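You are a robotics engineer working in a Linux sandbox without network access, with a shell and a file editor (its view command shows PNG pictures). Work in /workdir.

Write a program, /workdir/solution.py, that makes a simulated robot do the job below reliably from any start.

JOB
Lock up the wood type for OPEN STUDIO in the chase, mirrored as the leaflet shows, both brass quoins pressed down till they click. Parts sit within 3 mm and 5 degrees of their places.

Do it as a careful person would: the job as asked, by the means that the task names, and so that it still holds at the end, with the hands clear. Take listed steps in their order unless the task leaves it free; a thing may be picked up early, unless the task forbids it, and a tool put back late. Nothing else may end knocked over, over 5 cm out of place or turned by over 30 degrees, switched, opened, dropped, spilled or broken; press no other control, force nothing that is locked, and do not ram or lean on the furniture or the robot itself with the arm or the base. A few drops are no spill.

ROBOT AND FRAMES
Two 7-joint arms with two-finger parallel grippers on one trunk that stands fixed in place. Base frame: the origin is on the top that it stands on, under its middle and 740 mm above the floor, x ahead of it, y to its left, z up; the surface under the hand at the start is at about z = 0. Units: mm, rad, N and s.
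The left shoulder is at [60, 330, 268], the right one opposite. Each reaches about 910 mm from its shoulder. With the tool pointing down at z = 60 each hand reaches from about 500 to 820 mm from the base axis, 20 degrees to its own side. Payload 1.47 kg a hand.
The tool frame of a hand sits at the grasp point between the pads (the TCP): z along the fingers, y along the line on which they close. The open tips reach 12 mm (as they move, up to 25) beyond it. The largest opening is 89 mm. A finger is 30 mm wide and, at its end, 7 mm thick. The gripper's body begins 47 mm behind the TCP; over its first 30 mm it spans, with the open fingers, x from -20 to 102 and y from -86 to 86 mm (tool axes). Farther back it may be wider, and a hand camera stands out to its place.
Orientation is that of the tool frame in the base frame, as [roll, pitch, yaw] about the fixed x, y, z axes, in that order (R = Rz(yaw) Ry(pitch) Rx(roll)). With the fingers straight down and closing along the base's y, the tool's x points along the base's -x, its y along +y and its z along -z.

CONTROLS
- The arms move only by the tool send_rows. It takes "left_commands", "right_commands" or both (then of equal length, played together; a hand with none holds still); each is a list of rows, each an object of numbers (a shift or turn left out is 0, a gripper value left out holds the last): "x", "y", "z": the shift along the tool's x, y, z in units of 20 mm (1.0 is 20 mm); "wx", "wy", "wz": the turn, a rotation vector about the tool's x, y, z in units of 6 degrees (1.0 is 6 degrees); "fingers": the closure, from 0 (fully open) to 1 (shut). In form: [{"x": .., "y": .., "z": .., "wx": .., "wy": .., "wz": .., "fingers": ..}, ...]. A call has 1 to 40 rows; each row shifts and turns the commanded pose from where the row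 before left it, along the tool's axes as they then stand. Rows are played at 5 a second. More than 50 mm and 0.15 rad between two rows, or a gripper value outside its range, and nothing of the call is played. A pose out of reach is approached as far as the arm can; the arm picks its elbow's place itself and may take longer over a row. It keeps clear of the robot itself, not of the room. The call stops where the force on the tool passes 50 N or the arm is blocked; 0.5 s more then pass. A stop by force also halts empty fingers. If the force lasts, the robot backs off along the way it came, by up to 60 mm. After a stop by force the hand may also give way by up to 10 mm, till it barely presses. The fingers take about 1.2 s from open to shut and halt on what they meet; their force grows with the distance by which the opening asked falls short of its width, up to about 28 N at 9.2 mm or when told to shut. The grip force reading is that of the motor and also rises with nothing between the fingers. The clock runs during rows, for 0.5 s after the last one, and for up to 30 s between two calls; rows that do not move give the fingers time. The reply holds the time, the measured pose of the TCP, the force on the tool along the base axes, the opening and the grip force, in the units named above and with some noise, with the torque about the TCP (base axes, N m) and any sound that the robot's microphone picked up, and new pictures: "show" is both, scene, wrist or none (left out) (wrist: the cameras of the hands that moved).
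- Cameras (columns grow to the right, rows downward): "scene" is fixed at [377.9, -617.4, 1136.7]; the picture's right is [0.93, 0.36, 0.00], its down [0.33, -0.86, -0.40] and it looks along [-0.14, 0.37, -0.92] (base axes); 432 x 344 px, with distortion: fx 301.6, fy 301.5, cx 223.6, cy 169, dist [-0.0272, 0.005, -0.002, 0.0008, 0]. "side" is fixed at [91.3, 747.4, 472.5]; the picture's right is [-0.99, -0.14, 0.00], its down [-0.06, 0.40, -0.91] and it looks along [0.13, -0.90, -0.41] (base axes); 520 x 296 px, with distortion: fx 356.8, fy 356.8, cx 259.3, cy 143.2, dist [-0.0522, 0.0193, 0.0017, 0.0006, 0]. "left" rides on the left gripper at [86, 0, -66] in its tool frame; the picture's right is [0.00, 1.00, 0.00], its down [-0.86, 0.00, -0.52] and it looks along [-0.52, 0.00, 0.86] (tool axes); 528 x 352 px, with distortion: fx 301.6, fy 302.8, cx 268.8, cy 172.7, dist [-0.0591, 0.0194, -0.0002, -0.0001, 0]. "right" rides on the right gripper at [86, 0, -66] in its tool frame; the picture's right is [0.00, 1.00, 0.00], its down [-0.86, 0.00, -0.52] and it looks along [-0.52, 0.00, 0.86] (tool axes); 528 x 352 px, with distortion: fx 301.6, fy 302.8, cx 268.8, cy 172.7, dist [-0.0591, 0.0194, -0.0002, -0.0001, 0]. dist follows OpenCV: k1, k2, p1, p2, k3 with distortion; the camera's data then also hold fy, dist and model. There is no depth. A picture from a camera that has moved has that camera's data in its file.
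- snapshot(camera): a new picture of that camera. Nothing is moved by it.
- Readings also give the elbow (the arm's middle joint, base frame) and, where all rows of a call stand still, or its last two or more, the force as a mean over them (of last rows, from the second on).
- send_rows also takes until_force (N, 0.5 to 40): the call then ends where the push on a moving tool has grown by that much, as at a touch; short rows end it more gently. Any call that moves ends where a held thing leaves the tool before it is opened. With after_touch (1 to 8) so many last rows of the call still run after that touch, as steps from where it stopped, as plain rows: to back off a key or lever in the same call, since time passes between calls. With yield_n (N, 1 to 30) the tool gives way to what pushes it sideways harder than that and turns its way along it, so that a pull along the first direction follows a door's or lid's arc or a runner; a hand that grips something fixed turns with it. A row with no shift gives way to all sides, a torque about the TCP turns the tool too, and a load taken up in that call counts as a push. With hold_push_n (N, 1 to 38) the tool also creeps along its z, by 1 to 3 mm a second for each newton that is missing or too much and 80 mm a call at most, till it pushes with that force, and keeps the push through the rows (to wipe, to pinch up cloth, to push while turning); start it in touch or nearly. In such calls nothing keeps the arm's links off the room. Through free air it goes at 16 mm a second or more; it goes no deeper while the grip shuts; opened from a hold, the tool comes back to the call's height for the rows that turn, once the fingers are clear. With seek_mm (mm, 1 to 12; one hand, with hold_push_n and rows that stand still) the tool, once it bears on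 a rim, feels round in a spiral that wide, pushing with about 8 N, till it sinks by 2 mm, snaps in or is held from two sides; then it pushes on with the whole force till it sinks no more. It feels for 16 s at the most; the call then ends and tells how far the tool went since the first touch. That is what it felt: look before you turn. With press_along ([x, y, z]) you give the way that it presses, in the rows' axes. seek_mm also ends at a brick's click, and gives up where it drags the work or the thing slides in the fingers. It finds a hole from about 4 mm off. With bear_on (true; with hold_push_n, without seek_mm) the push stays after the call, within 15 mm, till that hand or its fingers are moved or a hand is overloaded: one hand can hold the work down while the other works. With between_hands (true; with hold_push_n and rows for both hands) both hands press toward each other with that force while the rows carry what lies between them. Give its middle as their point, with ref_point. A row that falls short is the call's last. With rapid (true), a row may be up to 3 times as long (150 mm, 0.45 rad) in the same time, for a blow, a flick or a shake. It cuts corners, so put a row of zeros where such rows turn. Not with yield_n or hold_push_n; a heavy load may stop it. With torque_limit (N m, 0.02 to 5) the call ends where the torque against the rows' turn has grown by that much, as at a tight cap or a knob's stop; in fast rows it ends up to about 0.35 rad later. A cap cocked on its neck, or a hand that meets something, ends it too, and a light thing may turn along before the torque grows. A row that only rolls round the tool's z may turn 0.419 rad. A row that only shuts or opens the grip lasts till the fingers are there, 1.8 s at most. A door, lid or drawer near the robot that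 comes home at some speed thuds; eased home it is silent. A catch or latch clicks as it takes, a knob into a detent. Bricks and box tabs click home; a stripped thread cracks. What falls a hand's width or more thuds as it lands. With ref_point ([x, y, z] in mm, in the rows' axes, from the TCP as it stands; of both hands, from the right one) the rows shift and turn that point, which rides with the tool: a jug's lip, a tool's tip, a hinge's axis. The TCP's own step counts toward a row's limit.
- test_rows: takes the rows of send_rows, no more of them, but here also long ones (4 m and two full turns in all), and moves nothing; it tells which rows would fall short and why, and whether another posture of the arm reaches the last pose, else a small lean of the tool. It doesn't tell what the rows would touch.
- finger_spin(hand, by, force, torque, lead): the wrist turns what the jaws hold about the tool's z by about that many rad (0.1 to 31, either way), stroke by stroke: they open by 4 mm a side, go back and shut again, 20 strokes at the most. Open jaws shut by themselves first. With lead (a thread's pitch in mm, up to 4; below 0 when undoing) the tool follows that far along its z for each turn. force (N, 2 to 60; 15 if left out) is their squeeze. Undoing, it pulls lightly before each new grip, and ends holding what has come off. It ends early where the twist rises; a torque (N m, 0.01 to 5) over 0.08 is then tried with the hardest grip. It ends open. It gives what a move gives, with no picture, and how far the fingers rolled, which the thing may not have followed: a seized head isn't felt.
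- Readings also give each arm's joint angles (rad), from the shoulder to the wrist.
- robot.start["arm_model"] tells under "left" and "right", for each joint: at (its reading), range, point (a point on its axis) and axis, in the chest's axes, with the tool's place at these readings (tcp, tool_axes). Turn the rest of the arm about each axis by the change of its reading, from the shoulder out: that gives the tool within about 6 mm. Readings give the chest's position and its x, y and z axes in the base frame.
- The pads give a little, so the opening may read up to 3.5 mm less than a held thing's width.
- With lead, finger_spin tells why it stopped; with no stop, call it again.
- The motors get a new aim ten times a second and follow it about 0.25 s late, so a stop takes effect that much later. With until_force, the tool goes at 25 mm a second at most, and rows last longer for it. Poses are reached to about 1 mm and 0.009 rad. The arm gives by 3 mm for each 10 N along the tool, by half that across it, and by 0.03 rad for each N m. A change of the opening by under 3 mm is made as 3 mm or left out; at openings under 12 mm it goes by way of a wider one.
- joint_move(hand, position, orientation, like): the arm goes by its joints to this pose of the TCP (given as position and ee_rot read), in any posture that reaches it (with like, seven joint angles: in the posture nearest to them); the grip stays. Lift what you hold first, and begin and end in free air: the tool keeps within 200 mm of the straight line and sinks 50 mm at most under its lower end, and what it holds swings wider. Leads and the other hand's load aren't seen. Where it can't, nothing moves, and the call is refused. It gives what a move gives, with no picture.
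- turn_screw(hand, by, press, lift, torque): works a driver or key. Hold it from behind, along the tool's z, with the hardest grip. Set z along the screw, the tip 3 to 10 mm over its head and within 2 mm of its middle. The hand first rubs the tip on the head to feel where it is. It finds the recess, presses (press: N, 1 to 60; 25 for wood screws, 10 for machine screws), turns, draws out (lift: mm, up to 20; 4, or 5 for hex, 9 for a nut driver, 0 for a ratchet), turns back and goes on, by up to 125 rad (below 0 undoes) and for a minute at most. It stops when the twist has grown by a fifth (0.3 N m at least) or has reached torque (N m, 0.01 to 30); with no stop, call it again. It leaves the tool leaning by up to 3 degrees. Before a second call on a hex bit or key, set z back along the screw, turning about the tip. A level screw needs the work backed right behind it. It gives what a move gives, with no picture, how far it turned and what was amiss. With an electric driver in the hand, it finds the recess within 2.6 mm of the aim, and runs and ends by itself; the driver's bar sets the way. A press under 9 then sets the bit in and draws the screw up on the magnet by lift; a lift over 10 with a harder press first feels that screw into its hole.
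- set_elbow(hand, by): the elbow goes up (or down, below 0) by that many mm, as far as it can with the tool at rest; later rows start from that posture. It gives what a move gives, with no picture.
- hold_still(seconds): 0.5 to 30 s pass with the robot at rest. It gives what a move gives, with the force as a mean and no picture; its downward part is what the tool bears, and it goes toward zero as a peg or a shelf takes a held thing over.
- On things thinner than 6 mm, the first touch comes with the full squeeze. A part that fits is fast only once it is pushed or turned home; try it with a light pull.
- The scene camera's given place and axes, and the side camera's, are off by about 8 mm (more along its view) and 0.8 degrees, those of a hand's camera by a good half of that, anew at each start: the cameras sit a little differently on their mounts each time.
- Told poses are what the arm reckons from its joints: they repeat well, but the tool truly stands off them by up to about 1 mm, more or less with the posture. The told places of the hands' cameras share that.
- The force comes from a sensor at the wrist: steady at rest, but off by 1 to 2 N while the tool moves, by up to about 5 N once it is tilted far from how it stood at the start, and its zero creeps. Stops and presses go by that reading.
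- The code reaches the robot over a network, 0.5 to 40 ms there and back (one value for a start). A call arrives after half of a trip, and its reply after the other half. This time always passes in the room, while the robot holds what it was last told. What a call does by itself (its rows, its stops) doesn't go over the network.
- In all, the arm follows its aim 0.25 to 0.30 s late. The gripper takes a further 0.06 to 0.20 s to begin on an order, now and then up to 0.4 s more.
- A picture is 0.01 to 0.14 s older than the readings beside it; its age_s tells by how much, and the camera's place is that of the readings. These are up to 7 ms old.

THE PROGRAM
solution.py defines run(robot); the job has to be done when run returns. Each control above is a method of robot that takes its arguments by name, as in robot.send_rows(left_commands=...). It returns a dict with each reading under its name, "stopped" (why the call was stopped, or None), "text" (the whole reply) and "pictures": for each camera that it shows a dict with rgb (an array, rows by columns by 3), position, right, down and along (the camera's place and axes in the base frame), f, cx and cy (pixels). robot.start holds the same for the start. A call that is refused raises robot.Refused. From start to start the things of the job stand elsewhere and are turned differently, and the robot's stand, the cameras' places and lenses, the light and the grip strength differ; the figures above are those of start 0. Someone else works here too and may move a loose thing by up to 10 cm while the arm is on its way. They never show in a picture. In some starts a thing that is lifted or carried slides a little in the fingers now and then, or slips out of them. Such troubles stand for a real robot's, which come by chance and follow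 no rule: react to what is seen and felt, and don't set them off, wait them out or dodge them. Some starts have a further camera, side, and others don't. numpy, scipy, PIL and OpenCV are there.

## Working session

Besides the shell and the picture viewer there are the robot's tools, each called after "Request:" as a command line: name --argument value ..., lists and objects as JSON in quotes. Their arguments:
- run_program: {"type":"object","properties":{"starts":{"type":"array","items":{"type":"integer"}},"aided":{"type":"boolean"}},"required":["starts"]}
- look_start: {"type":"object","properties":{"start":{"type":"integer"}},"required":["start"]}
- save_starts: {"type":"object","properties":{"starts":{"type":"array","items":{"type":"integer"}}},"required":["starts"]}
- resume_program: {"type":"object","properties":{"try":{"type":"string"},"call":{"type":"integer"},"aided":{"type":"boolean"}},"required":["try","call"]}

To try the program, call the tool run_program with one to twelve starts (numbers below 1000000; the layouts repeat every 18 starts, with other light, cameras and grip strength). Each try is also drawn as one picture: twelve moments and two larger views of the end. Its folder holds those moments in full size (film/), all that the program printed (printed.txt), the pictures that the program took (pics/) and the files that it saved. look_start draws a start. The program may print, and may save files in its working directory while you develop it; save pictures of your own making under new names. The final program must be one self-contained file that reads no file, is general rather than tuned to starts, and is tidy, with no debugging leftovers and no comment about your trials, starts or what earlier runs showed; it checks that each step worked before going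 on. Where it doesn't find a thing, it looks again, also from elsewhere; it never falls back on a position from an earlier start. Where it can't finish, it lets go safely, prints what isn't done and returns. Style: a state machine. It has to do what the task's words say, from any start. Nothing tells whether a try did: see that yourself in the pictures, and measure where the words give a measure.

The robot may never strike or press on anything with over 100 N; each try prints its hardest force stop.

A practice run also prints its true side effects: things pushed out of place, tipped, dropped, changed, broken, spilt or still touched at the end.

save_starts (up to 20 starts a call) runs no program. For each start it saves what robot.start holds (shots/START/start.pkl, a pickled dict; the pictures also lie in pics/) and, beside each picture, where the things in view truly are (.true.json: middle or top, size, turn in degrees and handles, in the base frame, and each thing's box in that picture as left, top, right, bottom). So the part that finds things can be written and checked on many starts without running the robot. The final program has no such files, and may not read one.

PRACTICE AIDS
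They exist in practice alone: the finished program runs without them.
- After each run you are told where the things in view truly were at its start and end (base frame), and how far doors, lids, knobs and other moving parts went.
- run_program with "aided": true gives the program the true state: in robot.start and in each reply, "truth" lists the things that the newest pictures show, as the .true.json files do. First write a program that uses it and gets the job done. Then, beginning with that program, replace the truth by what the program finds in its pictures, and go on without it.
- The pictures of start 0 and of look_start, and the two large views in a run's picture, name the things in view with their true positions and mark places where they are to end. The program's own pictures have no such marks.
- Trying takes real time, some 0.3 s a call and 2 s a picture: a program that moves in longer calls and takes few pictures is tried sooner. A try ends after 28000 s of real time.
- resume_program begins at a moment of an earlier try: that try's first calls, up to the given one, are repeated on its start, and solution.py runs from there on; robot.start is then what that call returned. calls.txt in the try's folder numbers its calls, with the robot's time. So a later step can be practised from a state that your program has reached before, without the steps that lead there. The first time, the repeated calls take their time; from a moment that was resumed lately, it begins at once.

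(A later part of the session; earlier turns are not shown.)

View /workdir/runs/035_start70/film.png

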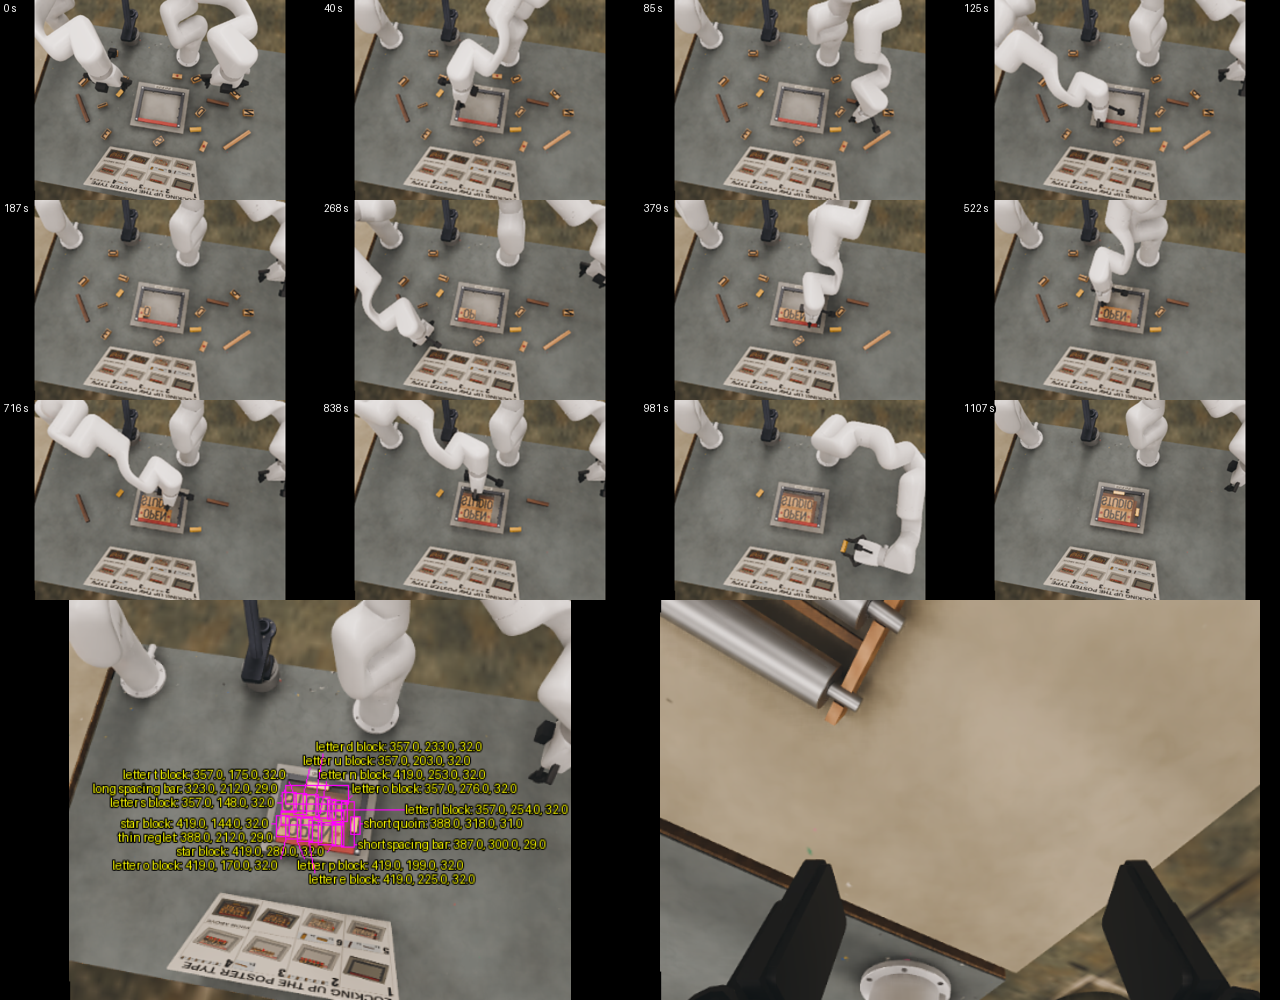

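```bash
cd /workdir && cat src/a_geometry.py src/b_models.py
```

```text
"""Lock up the wood type for OPEN STUDIO in the chase, as the leaflet shows it.

The robot finds the chase and calibrates its hand cameras on it. Then, in the leaflet's order, it finds
each part by fitting its shape to the pictures, stands it upright if need be, sets it down near its
place, pushes it home with a fingertip and looks how it stands. The quoins go in last and are pressed
till they click. The state machine is the class Job at the end of the file.

Lengths are in mm and angles in degrees unless a name says otherwise. A pose is a 4 x 4 matrix.
"""
import copy
import itertools
from dataclasses import dataclass
from enum import Enum
from functools import lru_cache

import cv2
import numpy as np
from scipy.ndimage import map_coordinates
from scipy.optimize import least_squares
from scipy.spatial.transform import Rotation

# ------------------------------------------------------------------------------------ geometry

X, Y, Z = np.eye(3)


def unit(v):
    return v / np.maximum(np.linalg.norm(v, axis=-1, keepdims=True), 1e-9)


def wrap(angle):
    return (angle + 180.0) % 360.0 - 180.0


def frame(rotation=np.eye(3), position=(0, 0, 0)):
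    pose = np.eye(4)
    pose[:3, :3], pose[:3, 3] = rotation, position
    return pose


def shift(x=0.0, y=0.0, z=0.0):
    return frame(position=(x, y, z))


def turn(axis, angle):
    return frame(cv2.Rodrigues(np.radians(angle) * np.asarray(axis, float))[0])


def twist(step):
    """The pose of a shift and a rotation vector (rad)."""
    return frame(cv2.Rodrigues(np.array(step[3:], float))[0], step[:3])


def inverse(pose):
    return frame(pose[:3, :3].T, -pose[:3, :3].T @ pose[:3, 3])


def apply(pose, points):
    """The points as a pose, or each of several poses, places them."""
    points = np.asarray(points, float)
    if pose.ndim == 3:
        return points @ pose[:, :3, :3].transpose(0, 2, 1) + pose[:, None, :3, 3]
    return points @ pose[:3, :3].T + pose[:3, 3]


def moved(pose, offset):
    return frame(pose[:3, :3], pose[:3, 3] + offset)


def rotation_between(a, b):
    """The rotation vector (rad, in the axes of pose a) that turns a into b."""
    return Rotation.from_matrix(a[:3, :3].T @ b[:3, :3]).as_rotvec()


def angle_between(a, b):
    return np.degrees(np.arccos(np.clip((np.sum(a[:3, :3] * b[:3, :3]) - 1) / 2, -1, 1)))


def distance(a, b):
    return np.linalg.norm(a[:3, 3] - b[:3, 3])


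def blend(a, b, share):
    return moved(a @ twist(np.r_[0, 0, 0, share * rotation_between(a, b)]), share * (b[:3, 3] - a[:3, 3]))


def heading(vector):
    return np.degrees(np.arctan2(vector[..., 1], vector[..., 0]))


def direction(angle):
    return np.array([np.cos(np.radians(angle)), np.sin(np.radians(angle)), 0.0])


@dataclass
class Box:
    pose: np.ndarray
    half: np.ndarray

    @staticmethod
    def between(low, high, pose=np.eye(4)):
        low, high = np.array(low, float), np.array(high, float)
        return Box(pose @ shift(*(low + high) / 2), np.abs(high - low) / 2)

    def placed(self, pose):
        return Box(pose @ self.pose, self.half)

    def corners(self):
        return apply(self.pose, np.array(list(itertools.product((-1, 1), repeat=3))) * self.half)

    def bounds(self):
        extent = np.abs(self.pose[:3, :3]) @ self.half
        return self.pose[:3, 3] - extent, self.pose[:3, 3] + extent

    def surface(self, spacing):
        ticks = [np.linspace(-h, h, int(np.ceil(2 * h / spacing)) + 1) for h in self.half]
        grid = np.stack(np.meshgrid(*ticks), -1).reshape(-1, 3)
        return apply(self.pose, grid[(np.abs(grid) > self.half - 1e-6).any(1)])

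    def gap(self, points):
        """The signed distance of each point from the box."""
        over = np.abs((points - self.pose[:3, 3]) @ self.pose[:3, :3]) - self.half
        return np.linalg.norm(np.maximum(over, 0), axis=-1) + np.minimum(over.max(-1), 0)

    def hides(self, points, eye):
        """Whether the box stands between the eye and each point."""
        start = (points - self.pose[:3, 3]) @ self.pose[:3, :3]
        way = (eye - points) @ self.pose[:3, :3] + 1e-9
        a, b = (-self.half - start) / way, (self.half - start) / way
        return np.maximum(np.minimum(a, b).max(-1), 0.003) < np.minimum(np.maximum(a, b).min(-1), 1)


class Column(Box):
    """An upright cylinder that stands on the table."""

    def __init__(self, foot, radius, height):
        super().__init__(shift(foot[0], foot[1], height / 2), np.array([radius, radius, height / 2]))

    def gap(self, points):
        local = points - self.pose[:3, 3]
        return np.maximum(np.linalg.norm(local[..., :2], axis=-1) - self.half[0], np.abs(local[..., 2]) - self.half[2])


def clearance(points, obstacles, enough=25.0):
    """The least gap between the points and the obstacles, up to `enough`."""
    points = points.reshape(-1, 3)
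    low, high, least = points.min(0), points.max(0), enough
    for obstacle in obstacles:
        start, end = obstacle.bounds()
        if (start - least < high).all() and (end + least > low).all():
            near = points[((points > start - abs(least)) & (points < end + abs(least))).all(1)]
            least = min(least, obstacle.gap(near).min(initial=enough))
    return least

# ------------------------------------------------------------------------------------ what things look like

WARM, COLD, RED, DARK, LIGHT, BROWN = range(6)
# For each kind of edge: two mixes of log colours, at least one of which is greater inside it than outside.
POLARITY = np.array([[(1, 0, -1)] * 2, [(-1, 0, 1)] * 2, [(1, -1, 0)] * 2, [(0, -1, 0)] * 2, [(0, 1, 0)] * 2,
                     [(1, -1, 0), (0, -0.3, 0)]])


@dataclass
class Edges:
    """Points along edges, with the normals of the two faces that meet there."""
    point: np.ndarray
    tangent: np.ndarray
    first: np.ndarray
    second: np.ndarray
    style: np.ndarray
    crease: np.ndarray

    @staticmethod
    def join(pieces):
        return Edges(*(np.concatenate(column) for column in zip(*(vars(e).values() for e in pieces))))

    @staticmethod
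    def line(a, b, first, second, style, spacing, crease=False):
        a, b = np.array(a, float), np.array(b, float)
        count = max(1, int(round(np.linalg.norm(b - a) / spacing)))
        point = a + (b - a) * ((np.arange(count) + 0.5) / count)[:, None]
        return Edges(point, *(np.tile(v, (count, 1)) for v in (unit(b - a), first, second)),
                     np.full(count, style), np.full(count, crease))

    @staticmethod
    def prism(ring, low, high, style, spacing):
        """The level edges of an upright prism; its matter lies to the left of the ring's way round."""
        ring = np.c_[ring, np.zeros(len(ring))]
        pieces = []
        for a, b in zip(ring, np.roll(ring, -1, 0)):
            side = np.cross(unit(b - a), Z)
            pieces.append(Edges.line(a + high * Z, b + high * Z, Z, side, style, spacing))
            pieces.append(Edges.line(a + low * Z, b + low * Z, side, -Z, style, spacing))
        return Edges.join(pieces)

    @staticmethod
    def solid(faces, style, spacing):
        """The edges of a solid whose faces run counterclockwise, seen from outside."""
        sides = {(tuple(a), tuple(b)): unit(np.cross(face[1] - face[0], face[2] - face[1]))
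                 for face in faces for a, b in zip(face, np.roll(face, -1, 0))}
        return Edges.join([Edges.line(a, b, normal, sides[b, a], style, spacing, True)
                           for (a, b), normal in sides.items() if a < b])

    def placed(self, pose):
        rotation = pose[:3, :3].T
        return Edges(apply(pose, self.point), self.tangent @ rotation, self.first @ rotation,
                     self.second @ rotation, self.style, self.crease)

    def only(self, keep):
        return Edges(*(column[keep] for column in vars(self).values()))


def rectangle(x0, y0, x1, y1):
    return np.array([(x0, y0), (x1, y0), (x1, y1), (x0, y1)], float)


def rounded(*corners):
    """A ring through corners given as (x, y) or (x, y, radius)."""
    points, ring = np.array([corner[:2] for corner in corners], float), []
    for corner, before, at, after in zip(corners, np.roll(points, 1, 0), points, np.roll(points, -1, 0)):
        radius = corner[2] if len(corner) > 2 else 0
        for t in np.linspace(0, np.pi / 2, 2 + int(radius / 2)) if radius else [0]:
            point = at + radius * (unit(before - at) * (1 - np.sin(t)) + unit(after - at) * (1 - np.cos(t)))
            if not ring or min(np.linalg.norm(point - ring[k]) for k in (0, -1)) > 0.8:
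                ring.append(point)
    return np.array(ring)


def with_half_turn(*corners):
    """The ring made of these corners and their half turn about the middle."""
    return rounded(*corners, *((-c[0], -c[1], *c[2:]) for c in corners))


# The raised, mirrored faces of the type, with y toward the top of the letter.
GLYPHS = {
    'star': [np.array([(4.6 if k % 2 else 9.8) * direction(90 + 30 * k)[:2] for k in range(12)])],
    'O': [with_half_turn((13.1, -22.4, 13), (13.1, 22.4, 13)), with_half_turn((6.3, 16, 6.2), (6.3, -16, 6.2))],
    'P': [rounded((4.8, -22.4), (11.7, -22.4), (11.7, 22.4), (-11.7, 22.4, 13), (-11.7, -6.2, 13), (4.8, -6.2)),
          rounded((4.8, 0.2), (-4.9, 0.2, 6), (-4.9, 16, 6), (4.8, 16))],
    'E': [rounded((-10.5, -22.4), (10.5, -22.4), (10.5, 22.4), (-10.5, 22.4), (-10.5, 16), (3.8, 16), (3.8, 3.1),
                  (-7.2, 3.1), (-7.2, -3.1), (3.8, -3.1), (3.8, -16), (-10.5, -16))],
    'N': [with_half_turn((-14.1, -22.4), (-6.5, -22.4), (7.3, 7.3), (7.3, -22.4), (14.1, -22.4))],
    'S': [with_half_turn((-11.9, -22.4, 11.8), (11.9, -22.4, 11.8), (11.9, -8), (5.5, -8), (5.5, -16, 5.4),
                         (-5.5, -16, 5.4), (-5.5, -3.9, 5.5), (11.9, -2.3, 11.5))],
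    'T': [rounded((-3.4, -22.4), (3.4, -22.4), (3.4, 16), (11.2, 16), (11.2, 22.4), (-11.2, 22.4), (-11.2, 16),
                  (-3.4, 16))],
    'U': [rounded((-13.6, -22.4, 13.5), (13.6, -22.4, 13.5), (13.6, 22.4), (6.8, 22.4), (6.8, -16, 6.7),
                  (-6.8, -16, 6.7), (-6.8, 22.4), (-13.6, 22.4))],
    'D': [rounded((-12.6, -22.4, 13), (12.6, -22.4), (12.6, 22.4), (-12.6, 22.4, 13)),
          rounded((5.8, -16), (-5.8, -16, 7), (-5.8, 16, 7), (5.8, 16))],
    'I': [rectangle(-3.4, -22.4, 3.4, 22.4)],
}
RELIEF = 3.0


class Kind:
    """A sort of part. Its frame lies in its middle: x across it, y along it, z up as it stands in the chase."""

    def __init__(self, name, stuff, size, reversible=True, taper=None):
        self.name, self.stuff, self.size = name, stuff, np.array(size, float)
        self.glyph = GLYPHS.get(name, [])
        x, y, z = self.size / 2
        self.box = Box(np.eye(4), self.size / 2)
        top = z - RELIEF if self.glyph else z
        self.body = Box.between((-x, -y, -z), (x, y, top))
        aside, ahead, rise = taper or (0, 0, 0)
        levels = [(x - aside, y - ahead, -z)] + [(x, y, rise - z)] * bool(taper) + [(x, y, top)]
        rings = np.array([np.c_[rectangle(-a, -b, a, b), np.full(4, height)] for a, b, height in levels])
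        self.corners = rings.reshape(-1, 3)
        self.faces = [rings[0, ::-1], rings[-1]] + [np.array([low[k - 1], low[k], high[k], high[k - 1]])
                                                    for low, high in zip(rings, rings[1:]) for k in range(4)]
        self.core = Box(self.body.pose, self.body.half - 2).surface(6)
        style = BROWN if stuff == 'dark' else WARM
        self.edges = Edges.join([Edges.solid(self.faces, style, 2.5 + y / 40)] +
                                [Edges.prism(ring, top, z, RED if name == 'star' else COLD, 2.5)
                                 for ring in self.glyph])
        self.face = np.zeros((4 * int(size[1]), 4 * int(size[0])), np.uint8)
        cv2.fillPoly(self.face, [np.int32((ring + (x, y)) * 4) for ring in self.glyph], 1)
        rolls = [0] if self.glyph or taper else [0, 180] if x != z else [0, 90, 180, 270]
        self.alike = [turn(Z, yaw) @ turn(Y, roll) for yaw in ([0, 180] if reversible else [0]) for roll in rolls]
        self.rests = []
        for rest in [turn(Y, roll) for roll in (0, 90, -90, 180)] + [turn(X, a) for a in (90, -90) if y < 30]:
            if not any((rest @ same)[2] @ known[2] > 0.5 for known in self.rests for same in self.alike):
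                self.rests.append(rest)

    def extent(self, pose):
        """The part's size along the axes in which the pose is given."""
        return np.abs(pose[:3, :3]) @ self.size

    def nearest_alike(self, pose, other):
        """Of the poses that look like this one, the nearest to the other."""
        return min((pose @ same for same in self.alike), key=lambda option: angle_between(option, other))

    def upright(self, pose):
        return max((pose @ same)[2, 2] for same in self.alike) > 0.8

    def unhidden(self, pose, eye):
        """Which edge points the part itself leaves in sight."""
        points, eye = self.edges.point, apply(inverse(pose), eye)
        if not self.glyph:
            return np.ones(len(points), bool)
        seen = ~Box(self.body.pose, self.body.half - 0.2).hides(points, eye)
        top = self.size[2] / 2
        if eye[2] > top + 10:
            crossing = points + (eye - points) * ((top - points[:, 2]) / (eye[2] - points[:, 2]))[:, None]
            column, row = np.int32(4 * (crossing + self.size / 2)[:, :2]).T
            within = (column >= 0) & (column < self.face.shape[1]) & (row >= 0) & (row < self.face.shape[0])
            within &= (points[:, 2] < top - 1) & (self.edges.style == WARM)
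            seen[within] &= self.face[row[within], column[within]] == 0
        return seen


BLOCK_LENGTH, BLOCK_HEIGHT = 50.0, 23.0
BLOCKS = {name: Kind(name, 'wood', (width, BLOCK_LENGTH, BLOCK_HEIGHT), reversible=name not in 'PETUD')
          for name, width in dict(star=21.6, O=30, P=27, E=25, N=32, S=28, T=26, U=31, D=29, I=13).items()}
REGLET = Kind('reglet', 'wood', (12, 158, 18))
LONG_BAR = Kind('long bar', 'dark', (18, 158, 18))
SHORT_BAR = Kind('short bar', 'dark', (18, 112, 18))
LONG_QUOIN = Kind('long quoin', 'brass', (15.4, 56, 22), taper=(1.8, 2.2, 7))
SHORT_QUOIN = Kind('short quoin', 'brass', (15.4, 40, 22), taper=(1.8, 2.2, 7))
KINDS = [*BLOCKS.values(), REGLET, LONG_BAR, SHORT_BAR, LONG_QUOIN, SHORT_QUOIN]

# The chase's frame: x to the right and y toward the red head bar, as the leaflet draws it,
# with the origin on the stone, in the inner corner where the type is packed.
WIDTH, DEPTH, WALL, WALL_HEIGHT = 192.5, 147.0, 16.0, 14.0
STONE_HEIGHT, RIM = 20.0, (22.0, 26.0)
LUG = 5.0
LUGS = [Box.between((x - 2.5, -DEPTH, 0), (x + 2.5, LUG - DEPTH, WALL_HEIGHT)) for x in (-48, -110)]
LUGS += [Box.between((-WIDTH, y - 2.5, 0), (LUG - WIDTH, y + 2.5, WALL_HEIGHT)) for y in (-33, -79)]
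WALLS = [Box.between((-WIDTH - WALL, 0, 0), (WALL, WALL, WALL_HEIGHT)),
         Box.between((-WIDTH - WALL, -DEPTH - WALL, 0), (WALL, -DEPTH, WALL_HEIGHT)),
         Box.between((0, -DEPTH, 0), (WALL, 0, WALL_HEIGHT)),
         Box.between((-WIDTH - WALL, -DEPTH, 0), (-WIDTH, 0, WALL_HEIGHT))]
STONE = Box.between((-WIDTH - WALL - RIM[0], -DEPTH - WALL - RIM[1], -STONE_HEIGHT), (WALL + RIM[0], WALL + RIM[1], 0))
CHASE_MIDDLE = np.array([-WIDTH / 2, -DEPTH / 2, 0])


def chase_edges():
    pieces = [Edges.prism(rectangle(-WIDTH - WALL, -DEPTH - WALL, WALL, WALL), 0, WALL_HEIGHT, DARK, 6),
              Edges.prism(rectangle(-WIDTH, -DEPTH, 0, 0)[::-1], 0, WALL_HEIGHT, DARK, 6)]
    for x in (-WIDTH, 0):
        outward = np.sign(x + 1) * 1e-3 * X - Z
        pieces.append(Edges.line((x, 2, WALL_HEIGHT), (x, WALL - 2, WALL_HEIGHT), Z, outward, RED, 3))
    circle = np.array([4.2 * direction(a)[:2] for a in range(0, 360, 45)])
    for centre in rectangle(-WIDTH - WALL / 2, -DEPTH - WALL / 2, WALL / 2, WALL / 2):
        pieces.append(Edges.prism(circle + centre, WALL_HEIGHT, WALL_HEIGHT + 0.4, LIGHT, 6))
    edges = Edges.join(pieces)
    return edges.only(np.min([lug.gap(edges.point) for lug in LUGS], 0) > 4)


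CHASE_EDGES = chase_edges()

# The leaflet's frame: on the table at the middle of its foot, x pointing away from its reader.
SHEET_WIDTH, SHEET_LENGTH = 420.0, 297.0
SHEET_PLANE = shift(z=5) @ turn(Y, -59.7)
LEAFLET = [Box.between((0, -SHEET_WIDTH / 2, -6), (SHEET_LENGTH, SHEET_WIDTH / 2, 0), SHEET_PLANE),
           Box.between((0, -SHEET_WIDTH / 2, 0), (193, SHEET_WIDTH / 2, 4)),
           Box.between((0, -130, -160), (SHEET_LENGTH, 130, 0), SHEET_PLANE)]
SHEET_EDGES = Edges.prism(rectangle(0, -SHEET_WIDTH / 2, SHEET_LENGTH, SHEET_WIDTH / 2), -0.5, 0, LIGHT, 10)
SHEET_EDGES = SHEET_EDGES.placed(SHEET_PLANE)
```

```bash
cd /workdir && cat src/e_arm.py; cat dev.py | head -130
```

```text
# ------------------------------------------------------------------------------------ the arms

OPEN = 88.8
FINGER_HALF_WIDTH, PLATE, RIB = 15.0, 6.7, 13.3
DOWN = turn(Y, 180)
CAMERA = shift(86.5, 0, -66.5) @ turn(Z, 90) @ turn(X, -31.13)
ROW_SHIFT, ROW_TURN, ROWS_PER_CALL = 45.0, 0.14, 40
UPPER_ARM, FOREARM = np.array([52.5, 293.0]), np.array([-77.5, 342.6])
WRIST_BACK, WRIST_ASIDE, ARM_RADIUS = 247.0, 76.0, 55.0


class Trouble(Exception):
    """A step did not go as planned."""


def tip_reach(opening):
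    """How far the fingertips stand beyond the TCP."""
    return np.sqrt(55 ** 2 - (opening / 2 - 9) ** 2) - 30.04


def finger_boxes(opening):
    tip, boxes = tip_reach(opening), []
    for side in (1, -1):
        inner = side * opening / 2
        boxes += [Box.between((-FINGER_HALF_WIDTH, inner, tip - 42), (FINGER_HALF_WIDTH, inner + side * PLATE, tip)),
                  Box.between((-9, inner, tip - 44), (9, inner + side * RIB, tip - 8))]
    return boxes


def palm_boxes(opening):
    links = [Box.between((-18, side * opening / 2, -90), (18, side * (opening / 2 + 42), tip_reach(opening) - 44))
             for side in (1, -1)]
    return links + [Box.between((-20, -55, -77), (20, 55, -47)), Box.between((-38, -55, -160), (38, 55, -77)),
                    Box.between((20, -25, -95), (102, 25, -47))]


@lru_cache(maxsize=None)
def hand_points(opening, fine):
    return np.concatenate([box.surface(4 if fine else 15) for box in finger_boxes(opening)] +
                          [box.surface(12 if fine else 30) for box in palm_boxes(opening)])


def pointing(yaw, lean=0.0):
    """The tool pointing down; at yaw 0 its camera is toward the robot, and a lean above 0 raises the camera."""
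    return turn(Z, yaw) @ DOWN @ turn(Y, lean)


def solve_arm(shoulder, poses):
    """The elbow-up posture for each tool pose.

    Returns the joint angles (as of a right arm), points along the arm, and the margin to what it can't do.
    """
    poses = np.reshape(poses, (-1, 4, 4))
    along, closing = poses[:, :3, 2], poses[:, :3, 1]
    hub = poses[:, :3, 3] - WRIST_BACK * along - shoulder
    upper, fore = np.linalg.norm(UPPER_ARM), np.linalg.norm(FOREARM)
    aside = unit(hub * (1, 1, 0))
    for _ in range(14):
        wrist = hub - WRIST_ASIDE * aside
        out, span = unit(wrist * (1, 1, 0)), np.linalg.norm(wrist, axis=1)
        radius = (wrist * out).sum(1)
        slope = np.arctan2(radius, wrist[:, 2])
        rise = slope - np.arccos(np.clip((upper ** 2 + span ** 2 - fore ** 2) / (2 * upper * span), -1, 1))
        fall = slope + np.arccos(np.clip((fore ** 2 + span ** 2 - upper ** 2) / (2 * fore * span), -1, 1))
        pitch = fall - np.arctan2(*FOREARM)
        axis = np.sin(pitch)[:, None] * out + np.cos(pitch)[:, None] * Z
        hinge = unit(np.cross(axis, along))
        unsettled = np.linalg.norm(np.cross(hinge, -along) - aside, axis=1)
        aside = unit(0.4 * aside + np.cross(hinge, -along))
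    across, second = np.cross(Z, out), rise - np.arctan2(*UPPER_ARM)
    joints = np.degrees(np.stack([
        np.arctan2(out[:, 1], out[:, 0]), second, 0 * second, pitch - second,
        np.arctan2(-(hinge * np.cross(across, axis)).sum(1), (hinge * across).sum(1)),
        np.arccos(np.clip((axis * along).sum(1), -1, 1)),
        np.arctan2(-(closing * aside).sum(1), -(closing * hinge).sum(1))], 1))
    margin = np.min([(632 - span) / 3, (radius - 100) / 2, 150 - np.abs(joints[:, 0]), 177 - joints[:, 3],
                     110 - np.abs(joints[:, 4]), joints[:, 5] - 22, 160 - joints[:, 5], 165 - np.abs(joints[:, 6]),
                     60 - 2000 * unsettled], 0)
    elbow = upper * (np.sin(rise)[:, None] * out + np.cos(rise)[:, None] * Z)
    points = [hub + 70 * along, hub, wrist] + [wrist + share * (elbow - wrist) for share in (0.2, 0.4, 0.6, 0.8, 1)]
    return joints, shoulder + np.stack(points, 1), margin


def yaw_and_lean(pose):
    """Splits a tool's orientation into a yaw and the rotation vector of its lean, which turns with that yaw."""
    upright = Rotation.from_matrix((pose @ DOWN)[:3, :3])
    yaw = 2 * np.degrees(np.arctan2(*upright.as_quat()[2:]))
    return yaw, (Rotation.from_euler('z', -yaw, degrees=True) * upright).as_rotvec()


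def line(start, goal, step):
    """Poses along the straight way, no more than `step` apart."""
    count = int(np.ceil(max(distance(start, goal) / step, np.radians(angle_between(start, goal)) / ROW_TURN, 1e-3)))
    return [blend(start, goal, (k + 1) / count) for k in range(count)]


def rows_along(start, path):
    rows = []
    for before, pose in zip([start, *path], path):
        step = np.r_[(inverse(before) @ pose)[:3, 3] / 20, np.degrees(rotation_between(before, pose)) / 6]
        rows.append(dict(zip(('x', 'y', 'z', 'wx', 'wy', 'wz'), map(float, step))))
    return rows


class Hand:
    """One arm with its gripper and camera."""

    def __init__(self, robot, name):
        self.robot, self.name = robot, name
        self.side = 1 if name == 'left' else -1
        self.shoulder = np.add(robot.start['chest position'], robot.start['arm_model'][name]['point'][1])
        self.mount = CAMERA
        self.offset = np.zeros(3)   # from the told TCP to the true one, as the chase shows it
        self.load = None            # the part held, with its pose in the tool's frame
        self.parked = False
        self.read(robot.start)
        self.aim = self.told

    def read(self, reply):
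        self.reply = reply
        self.told = frame(Rotation.from_euler('xyz', reply[f'{self.name}_ee_rot']).as_matrix(),
                          reply[f'{self.name}_position'])
        self.width = float(np.clip(reply[f'{self.name}_width'], 0, OPEN))
        self.joints = np.degrees(reply[f'{self.name}_joint angles']) * np.resize([-self.side, 1], 7)

    @property
    def pose(self):
        return moved(self.told, self.offset)

    @property
    def target(self):
        """The commanded pose, from which the next row starts."""
        return moved(self.aim, self.offset)

    def margin(self, poses):
        return solve_arm(self.shoulder, poses)[2]

    def wind(self, poses):
        """How far the last joint stands turned at each pose."""
        return solve_arm(self.shoulder, poses)[0][:, 6]

    def easy_pose(self, bearing, height):
        """A pose in the middle of the arm's reach, with the tool pointing down and the wrist turned about as it is."""
        spot = self.shoulder * (1, 1, 0) + 400 * direction(bearing) + height * Z
        return shift(*spot) @ pointing(bearing + 180 - np.clip(self.joints[6], -120, 120))

    def sweep(self, start, vias, goal, wind=None):
        """Poses, a row apart, from start to goal by way of some points, with the wrist turning within its range."""
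        stops = np.array([start[:3, 3], *vias, goal[:3, 3]])
        lengths = np.r_[0, np.cumsum(np.linalg.norm(np.diff(stops, axis=0), axis=1) + 1e-3)]
        share = np.linspace(0, 1, 901)
        points = np.stack([np.interp(share * lengths[-1], lengths, column) for column in stops.T], 1)
        bearing = np.unwrap(heading(points - self.shoulder), period=360)
        winds = self.wind([start, goal])
        ends = []
        for pose, at, wound in zip((start, goal), bearing[[0, -1]], (winds[0] if wind is None else wind, winds[1])):
            yaw, lean = yaw_and_lean(pose)
            ends.append(np.r_[180 - wound + wrap(yaw - at - 180 + wound), lean])
        mixed = ends[0] + share[:, None] * (ends[1] - ends[0])
        yaws = Rotation.from_euler('z', (bearing + mixed[:, 0])[:, None], degrees=True)
        turns = yaws * Rotation.from_rotvec(mixed[:, 1:])
        effort = np.r_[0, np.cumsum(np.maximum((turns[:-1].inv() * turns[1:]).magnitude() / ROW_TURN,
                                               np.linalg.norm(np.diff(points, axis=0), axis=1) / ROW_SHIFT) + 1e-9)]
        count = int(np.ceil(effort[-1] * 1.06))
        chosen = np.abs(effort - effort[-1] * np.arange(1, count + 1)[:, None] / count).argmin(1)
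        return [frame(rotation, point) @ DOWN for rotation, point in zip(turns[chosen].as_matrix(), points[chosen])]

    def would_reach(self, path):
        """Asks the robot whether it can follow the path."""
        every = int(np.ceil(len(path) / ROWS_PER_CALL))
        rows = rows_along(self.target, path[::-1][::every][::-1])
        return 'fall short' not in self.robot.test_rows(**{f'{self.name}_commands': rows})['text']

    def follow(self, path, opening=None, **options):
        """Plays a path, one pose a row, and tells whether it got to the end."""
        self.parked = False
        path = [pose for before, after in zip([self.target, *path], path) for pose in line(before, after, ROW_SHIFT)]
        for first in range(0, len(path), ROWS_PER_CALL):
            piece = path[first:first + ROWS_PER_CALL]
            rows = rows_along(self.target, piece)
            if opening is not None:
                rows[0]['fingers'] = float(np.clip(1 - opening / OPEN, 0, 1))
            if first + ROWS_PER_CALL < len(path):
                settings = {name: value for name, value in options.items() if name != 'show'}
            else:
                settings = options
            self.read(self.robot.send_rows(**{f'{self.name}_commands': rows}, **settings))
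            planned = moved(piece[-1], -self.offset)
            if self.reply['stopped'] or any('out of reach' in name for name in self.reply):
                self.aim = self.told
                return False
            if distance(planned, self.told) > 12 or angle_between(planned, self.told) > 4:
                self.aim = planned
                return False
            self.aim = blend(planned, self.told, min(1.0, 0.25 + distance(planned, self.aim) / 200))
        return True

    def move(self, goal, step=ROW_SHIFT, **options):
        if not self.follow(line(self.target, goal, step), **options):
            raise Trouble(f'the {self.name} hand stopped on its way: {self.reply["stopped"] or "out of reach"}')

    def feel(self, goal, way, force, beyond=0.0, slow=0.0, step=0.5):
        """Goes that way to the goal and `beyond` it till it meets something, creeping over the last stretch.

        Returns how far short of the goal it ended. An early stop may be noise, so it has to come twice.
        """
        end, short, path = moved(goal, beyond * way), np.inf, []
        while True:
            start = path[-1] if path else self.target
            brake = blend(start, end, max(0.0, 1 - slow / max(distance(start, end), 1e-3)))
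            self.follow(path + line(start, brake, 5) + line(brake, end, step), until_force=force)
            before, short = short, (goal - self.pose)[:3, 3] @ way
            if short < 1.5 or before - short < 1.2 or 'as was asked' not in (self.reply['stopped'] or ''):
                return short
            path = line(self.target, moved(self.target, min(4.0, short + beyond) * way), 0.6)

    def grip(self, opening):
        self.follow([self.target], opening)

    def picture(self):
        """A new picture from the hand's camera, with the fingers marked as in the way."""
        if self.name not in (self.reply.get('pictures') or {}) or self.reply is self.robot.start:
            self.follow([self.target], show='wrist')
        view = self.view_of(self.reply['pictures'][self.name])
        self.reply = dict(self.reply, pictures={})
        return view

    def view_of(self, picture):
        opening = self.width + (2 if self.load else 0)
        boxes = finger_boxes(opening) + palm_boxes(opening)[:2]
        return View(picture, self.pose @ self.mount, [box.placed(self.pose) for box in boxes])

    def lift_elbow(self):
        """Raises the elbow, with the tool at rest, if it has sunk to one side."""
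        sunk = solve_arm(self.shoulder, self.told)[1][0, -1, 2] - self.reply[f'{self.name}_elbow'][2]
        if sunk > 25:
            self.read(self.robot.set_elbow(hand=self.name, by=float(sunk)))
            self.aim = self.told

    def straighten(self):
        """Brings the elbow back over the arm if it has swung aside or the wrist has flipped."""
        if max(abs(self.joints[2]), abs(self.joints[4])) > 25:
            like = np.radians(solve_arm(self.shoulder, self.told)[0][0] * np.resize([-self.side, 1], 7))
            try:
                self.read(self.robot.joint_move(
                    hand=self.name, position=self.told[:3, 3].tolist(), like=like.tolist(),
                    orientation=Rotation.from_matrix(self.told[:3, :3]).as_euler('xyz').tolist()))
                self.aim = self.told
            except self.robot.Refused:
                print(f'the {self.name} arm keeps its posture')



# ================================================================== development hooks
import pickle, time, traceback, copy
np.set_printoptions(precision=1, suppress=True, linewidth=200)
STOP_AFTER = __STOP__
MOST_TROUBLES = 12
def true_kind(name):
    if name.startswith('letter'): return BLOCKS[name.split()[1].upper()]
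    return {'star block':BLOCKS['star'],'thin reglet':REGLET,'long spacing bar':LONG_BAR,'short spacing bar':SHORT_BAR,'short quoin':SHORT_QUOIN,'long quoin':LONG_QUOIN}.get(name)
class Spy:
    def __init__(s, robot):
        s.r, s.start, s.Refused, s.n, s.clock, s.pics = robot, robot.start, robot.Refused, 0, 0, 0
    def __getattr__(s, name):
        def call(**kw):
            s.n += 1
            out = getattr(s.r, name)(**kw)
            s.clock = out.get('clock', s.clock); s.pics += len(out.get('pictures') or {})
            if name == 'test_rows':
                if 'fall short' in out['text']: print(f'    #{s.n} test:', out['text'][:260])
                return out
            odd = {k: v for k, v in out.items() if k not in s.start and k not in ('truth', 'taken') and 'mean force' not in k and 'joints allow' not in k and 'stopped in' not in k and 'stops so far' not in k}
            h = next((k[:-9] for k in kw if k.endswith('_commands')), kw.get('hand'))
            if out.get('stopped') or odd or name in ('joint_move', 'set_elbow'):
                print(f'    #{s.n} {name} {h} t={s.clock:.1f} at {out.get(f"{h}_position")} F {out.get(f"{h}_contact_force")} w {out.get(f"{h}_width")}', (out.get('stopped') or '').replace('the force on the tool changed by as much as was asked','TOUCH').split('; the commanded')[0][:200], odd or '', np.degrees(out[f'{h}_joint angles']).round() if name != 'send_rows' else '')
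            return out
        return call
def _wrap_state(name):
    f = getattr(Job, name)
    def g(self):
        t = time.process_time()
        print(f'#{self.robot.n} t={self.robot.clock:.0f} {name.upper()} {self.slot.kind.name if self.slot else ""} [{self.hand.name}]') if name != 'choose' else None
        if name == 'choose' and STOP_AFTER < 0: return State.DONE
        if name == 'choose' and STOP_AFTER and self.bench.slots[STOP_AFTER - 1].part and self.way_home(self.bench.slots[STOP_AFTER - 1]) is None: return State.DONE
        if name == 'choose': snap(self)
        before = list(self.bench.loose)
        out = f(self)
        if name == 'calibrate':
            print('  chase', apply(self.bench.chase, CHASE_MIDDLE), round(heading(self.bench.chase[:2, 1]), 2), 'leaflet', self.bench.leaflet[:2, 3], round(heading(self.bench.leaflet[:2, 0]), 1))
            for h in self.hands: print('  mount', (inverse(CAMERA) @ h.mount)[:3, 3], np.degrees(rotation_between(CAMERA, h.mount)), 'offset', h.offset)
        if name == 'rummage':
            print('  found', ' '.join(f'{p.kind.name}{p.middle} up{p.pose[2,:3].round(2).tolist()}:{p.score:.2f}' for p in self.bench.loose if p not in before))
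        if name in ('calibrate', 'search'):
            print('  loose', ' '.join(f'{p.kind.name}({p.middle[0]:.0f},{p.middle[1]:.0f}):{p.score:.2f}' for p in self.bench.loose), 'leads', [np.int32(l[:2]).tolist() for l in self.bench.leads])
        if name == 'approach' and self.grasp:
            p, g_ = self.part, self.grasp
            print(f'  {p.kind.name} at {p.middle} up {p.pose[2,:3]} score {p.score:.2f} {g_.hand.name} w{g_.width} o{g_.opening} lean {np.degrees(np.arccos(-(p.pose@g_.pose)[2,2])):.0f} rest {g_.rest is not None} q {g_.hand.joints.round()} -> {out.name}')
        if name in ('push_home', 'press', 'inspect'):
            print('  forme', ' '.join(f'{s.kind.name}({e[0]:.1f},{e[1]:.1f},{a:.1f}|{s.part.score:.2f})' for s in self.bench.slots[:None] if s.part and (name == 'inspect' or s in self.bench.slots[max(0, self.bench.slots.index(self.slot) - 2):]) for e, a in [self.bench.error(s)]), 'off', self.hand.offset)
        if time.process_time() - t > 6: print(f'  cpu {time.process_time() - t:.1f}')
        return out
    setattr(Job, name, g)
for _s in State:
    if _s is not State.DONE: _wrap_state(_s.name.lower())
_measure = Job.measure_load
def _m(self, hand, view):
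    before = hand.load.pose
    _measure(self, hand, view)
    LOG[-1]['measured'] = hand.load.pose
    print(f'  in hand {hand.load.kind.name} moved {(hand.load.pose - before)[:3, 3]} turned {np.degrees(Rotation.from_matrix(hand.load.pose[:3,:3] @ before[:3,:3].T).as_rotvec())} score {hand.load.score:.2f} w {hand.width}')
Job.measure_load = _m
LOG = []
_picture = Hand.picture
def _p(self):
    view = _picture(self)
    b = JOB.bench
    LOG.append(dict(n=self.robot.n, hand=self.name, pose=view.pose, tool=self.pose, width=self.width, load=self.load and (self.load.kind.name, self.load.pose), chase=b.chase, leaflet=b.leaflet,
                    loose=[(p.kind.name, p.pose, p.score, p.grain) for p in b.loose], slots=[s.part and (s.part.pose, s.part.score, s.part.grain) for s in b.slots], fallen=[k.name for k in b.fallen], seen=b.seen.copy(), joints=self.joints, truth=self.reply.get('truth')))
    return view
Hand.picture = _p
import builtins
_OUT = []
def print(*a, **k):
    _OUT.append(' '.join(map(str, a)))
_follow = Hand.follow
TRACE = []
def _f(self, path, opening=None, **o):
    a = self.told
    ok = _follow(self, path, opening, **o)
    TRACE.append((self.robot.n, self.name, len(path), opening, o, a, moved(path[-1], -self.offset), self.told, ok, self.reply[f'{self.name}_contact_force'], self.width, self.reply['text'] if ('sound' in self.reply['text'] or 'click' in self.reply['text'] or 'thud' in self.reply['text'] or not ok) else ''))
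    return ok
Hand.follow = _f
import io, base64
class _P(pickle.Pickler):
    def persistent_id(s, o): return ('kind', o.name) if isinstance(o, Kind) else ('robot',) if isinstance(o, Spy) else None
class _U(pickle.Unpickler):
    def persistent_load(s, i): return {k.name: k for k in KINDS}[i[1]] if i[0] == 'kind' else s.spy
    def find_class(s, m, n): return globals()[n] if n in ('Job', 'Hand', 'Bench', 'Planner', 'Part', 'Slot', 'Box', 'Column', 'Grasp') else super().find_class(m, n)
SNAPS = {}
RESUME = __RESUME__
def snap(job):
    import sys, types
    m = sys.modules.setdefault(Job.__module__, types.ModuleType(Job.__module__))
    for c in (Job, Hand, Bench, Planner, Part, Slot, Box, Column, Grasp): setattr(m, c.__name__, c)
    keep = [h.reply for h in job.hands]
    for h in job.hands: h.reply = {k: v for k, v in h.reply.items() if k not in ('pictures', 'truth')}
    sb, job.setbacks = job.setbacks, None
    f = io.BytesIO(); _P(f).dump(job); SNAPS[job.robot.n] = f.getvalue()
    job.setbacks = sb
    for h, r in zip(job.hands, keep): h.reply = r
def run(robot):
    global JOB
    t = time.time(); spy = Spy(robot)
    if RESUME:
        u = _U(io.BytesIO(base64.b64decode(RESUME[1]))); u.spy = spy; JOB = u.load(); spy.n = RESUME[0]; JOB.troubles = 0
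        Job.locate = lambda self: State.CHOOSE
    else: JOB = Job(spy)
    JOB.setbacks = (Trouble, robot.Refused)
    try: JOB.run()
    except Exception: print(traceback.format_exc())
    pickle.dump(LOG, open('log.pkl', 'wb')); pickle.dump(TRACE, open('trace.pkl', 'wb')); pickle.dump(SNAPS, open('snaps.pkl', 'wb'))
    open('out.txt', 'w').write('\n'.join(_OUT) + '\n')
    for l in [l for l in _OUT if l[:1] not in '# '][:14]: builtins.print(l[:160])
    builtins.print(f'END calls {spy.n} pics {spy.pics} clock {spy.clock:.0f} wall {time.time() - t:.0f} cpu {time.process_time():.0f} troubles {JOB.troubles}')
```

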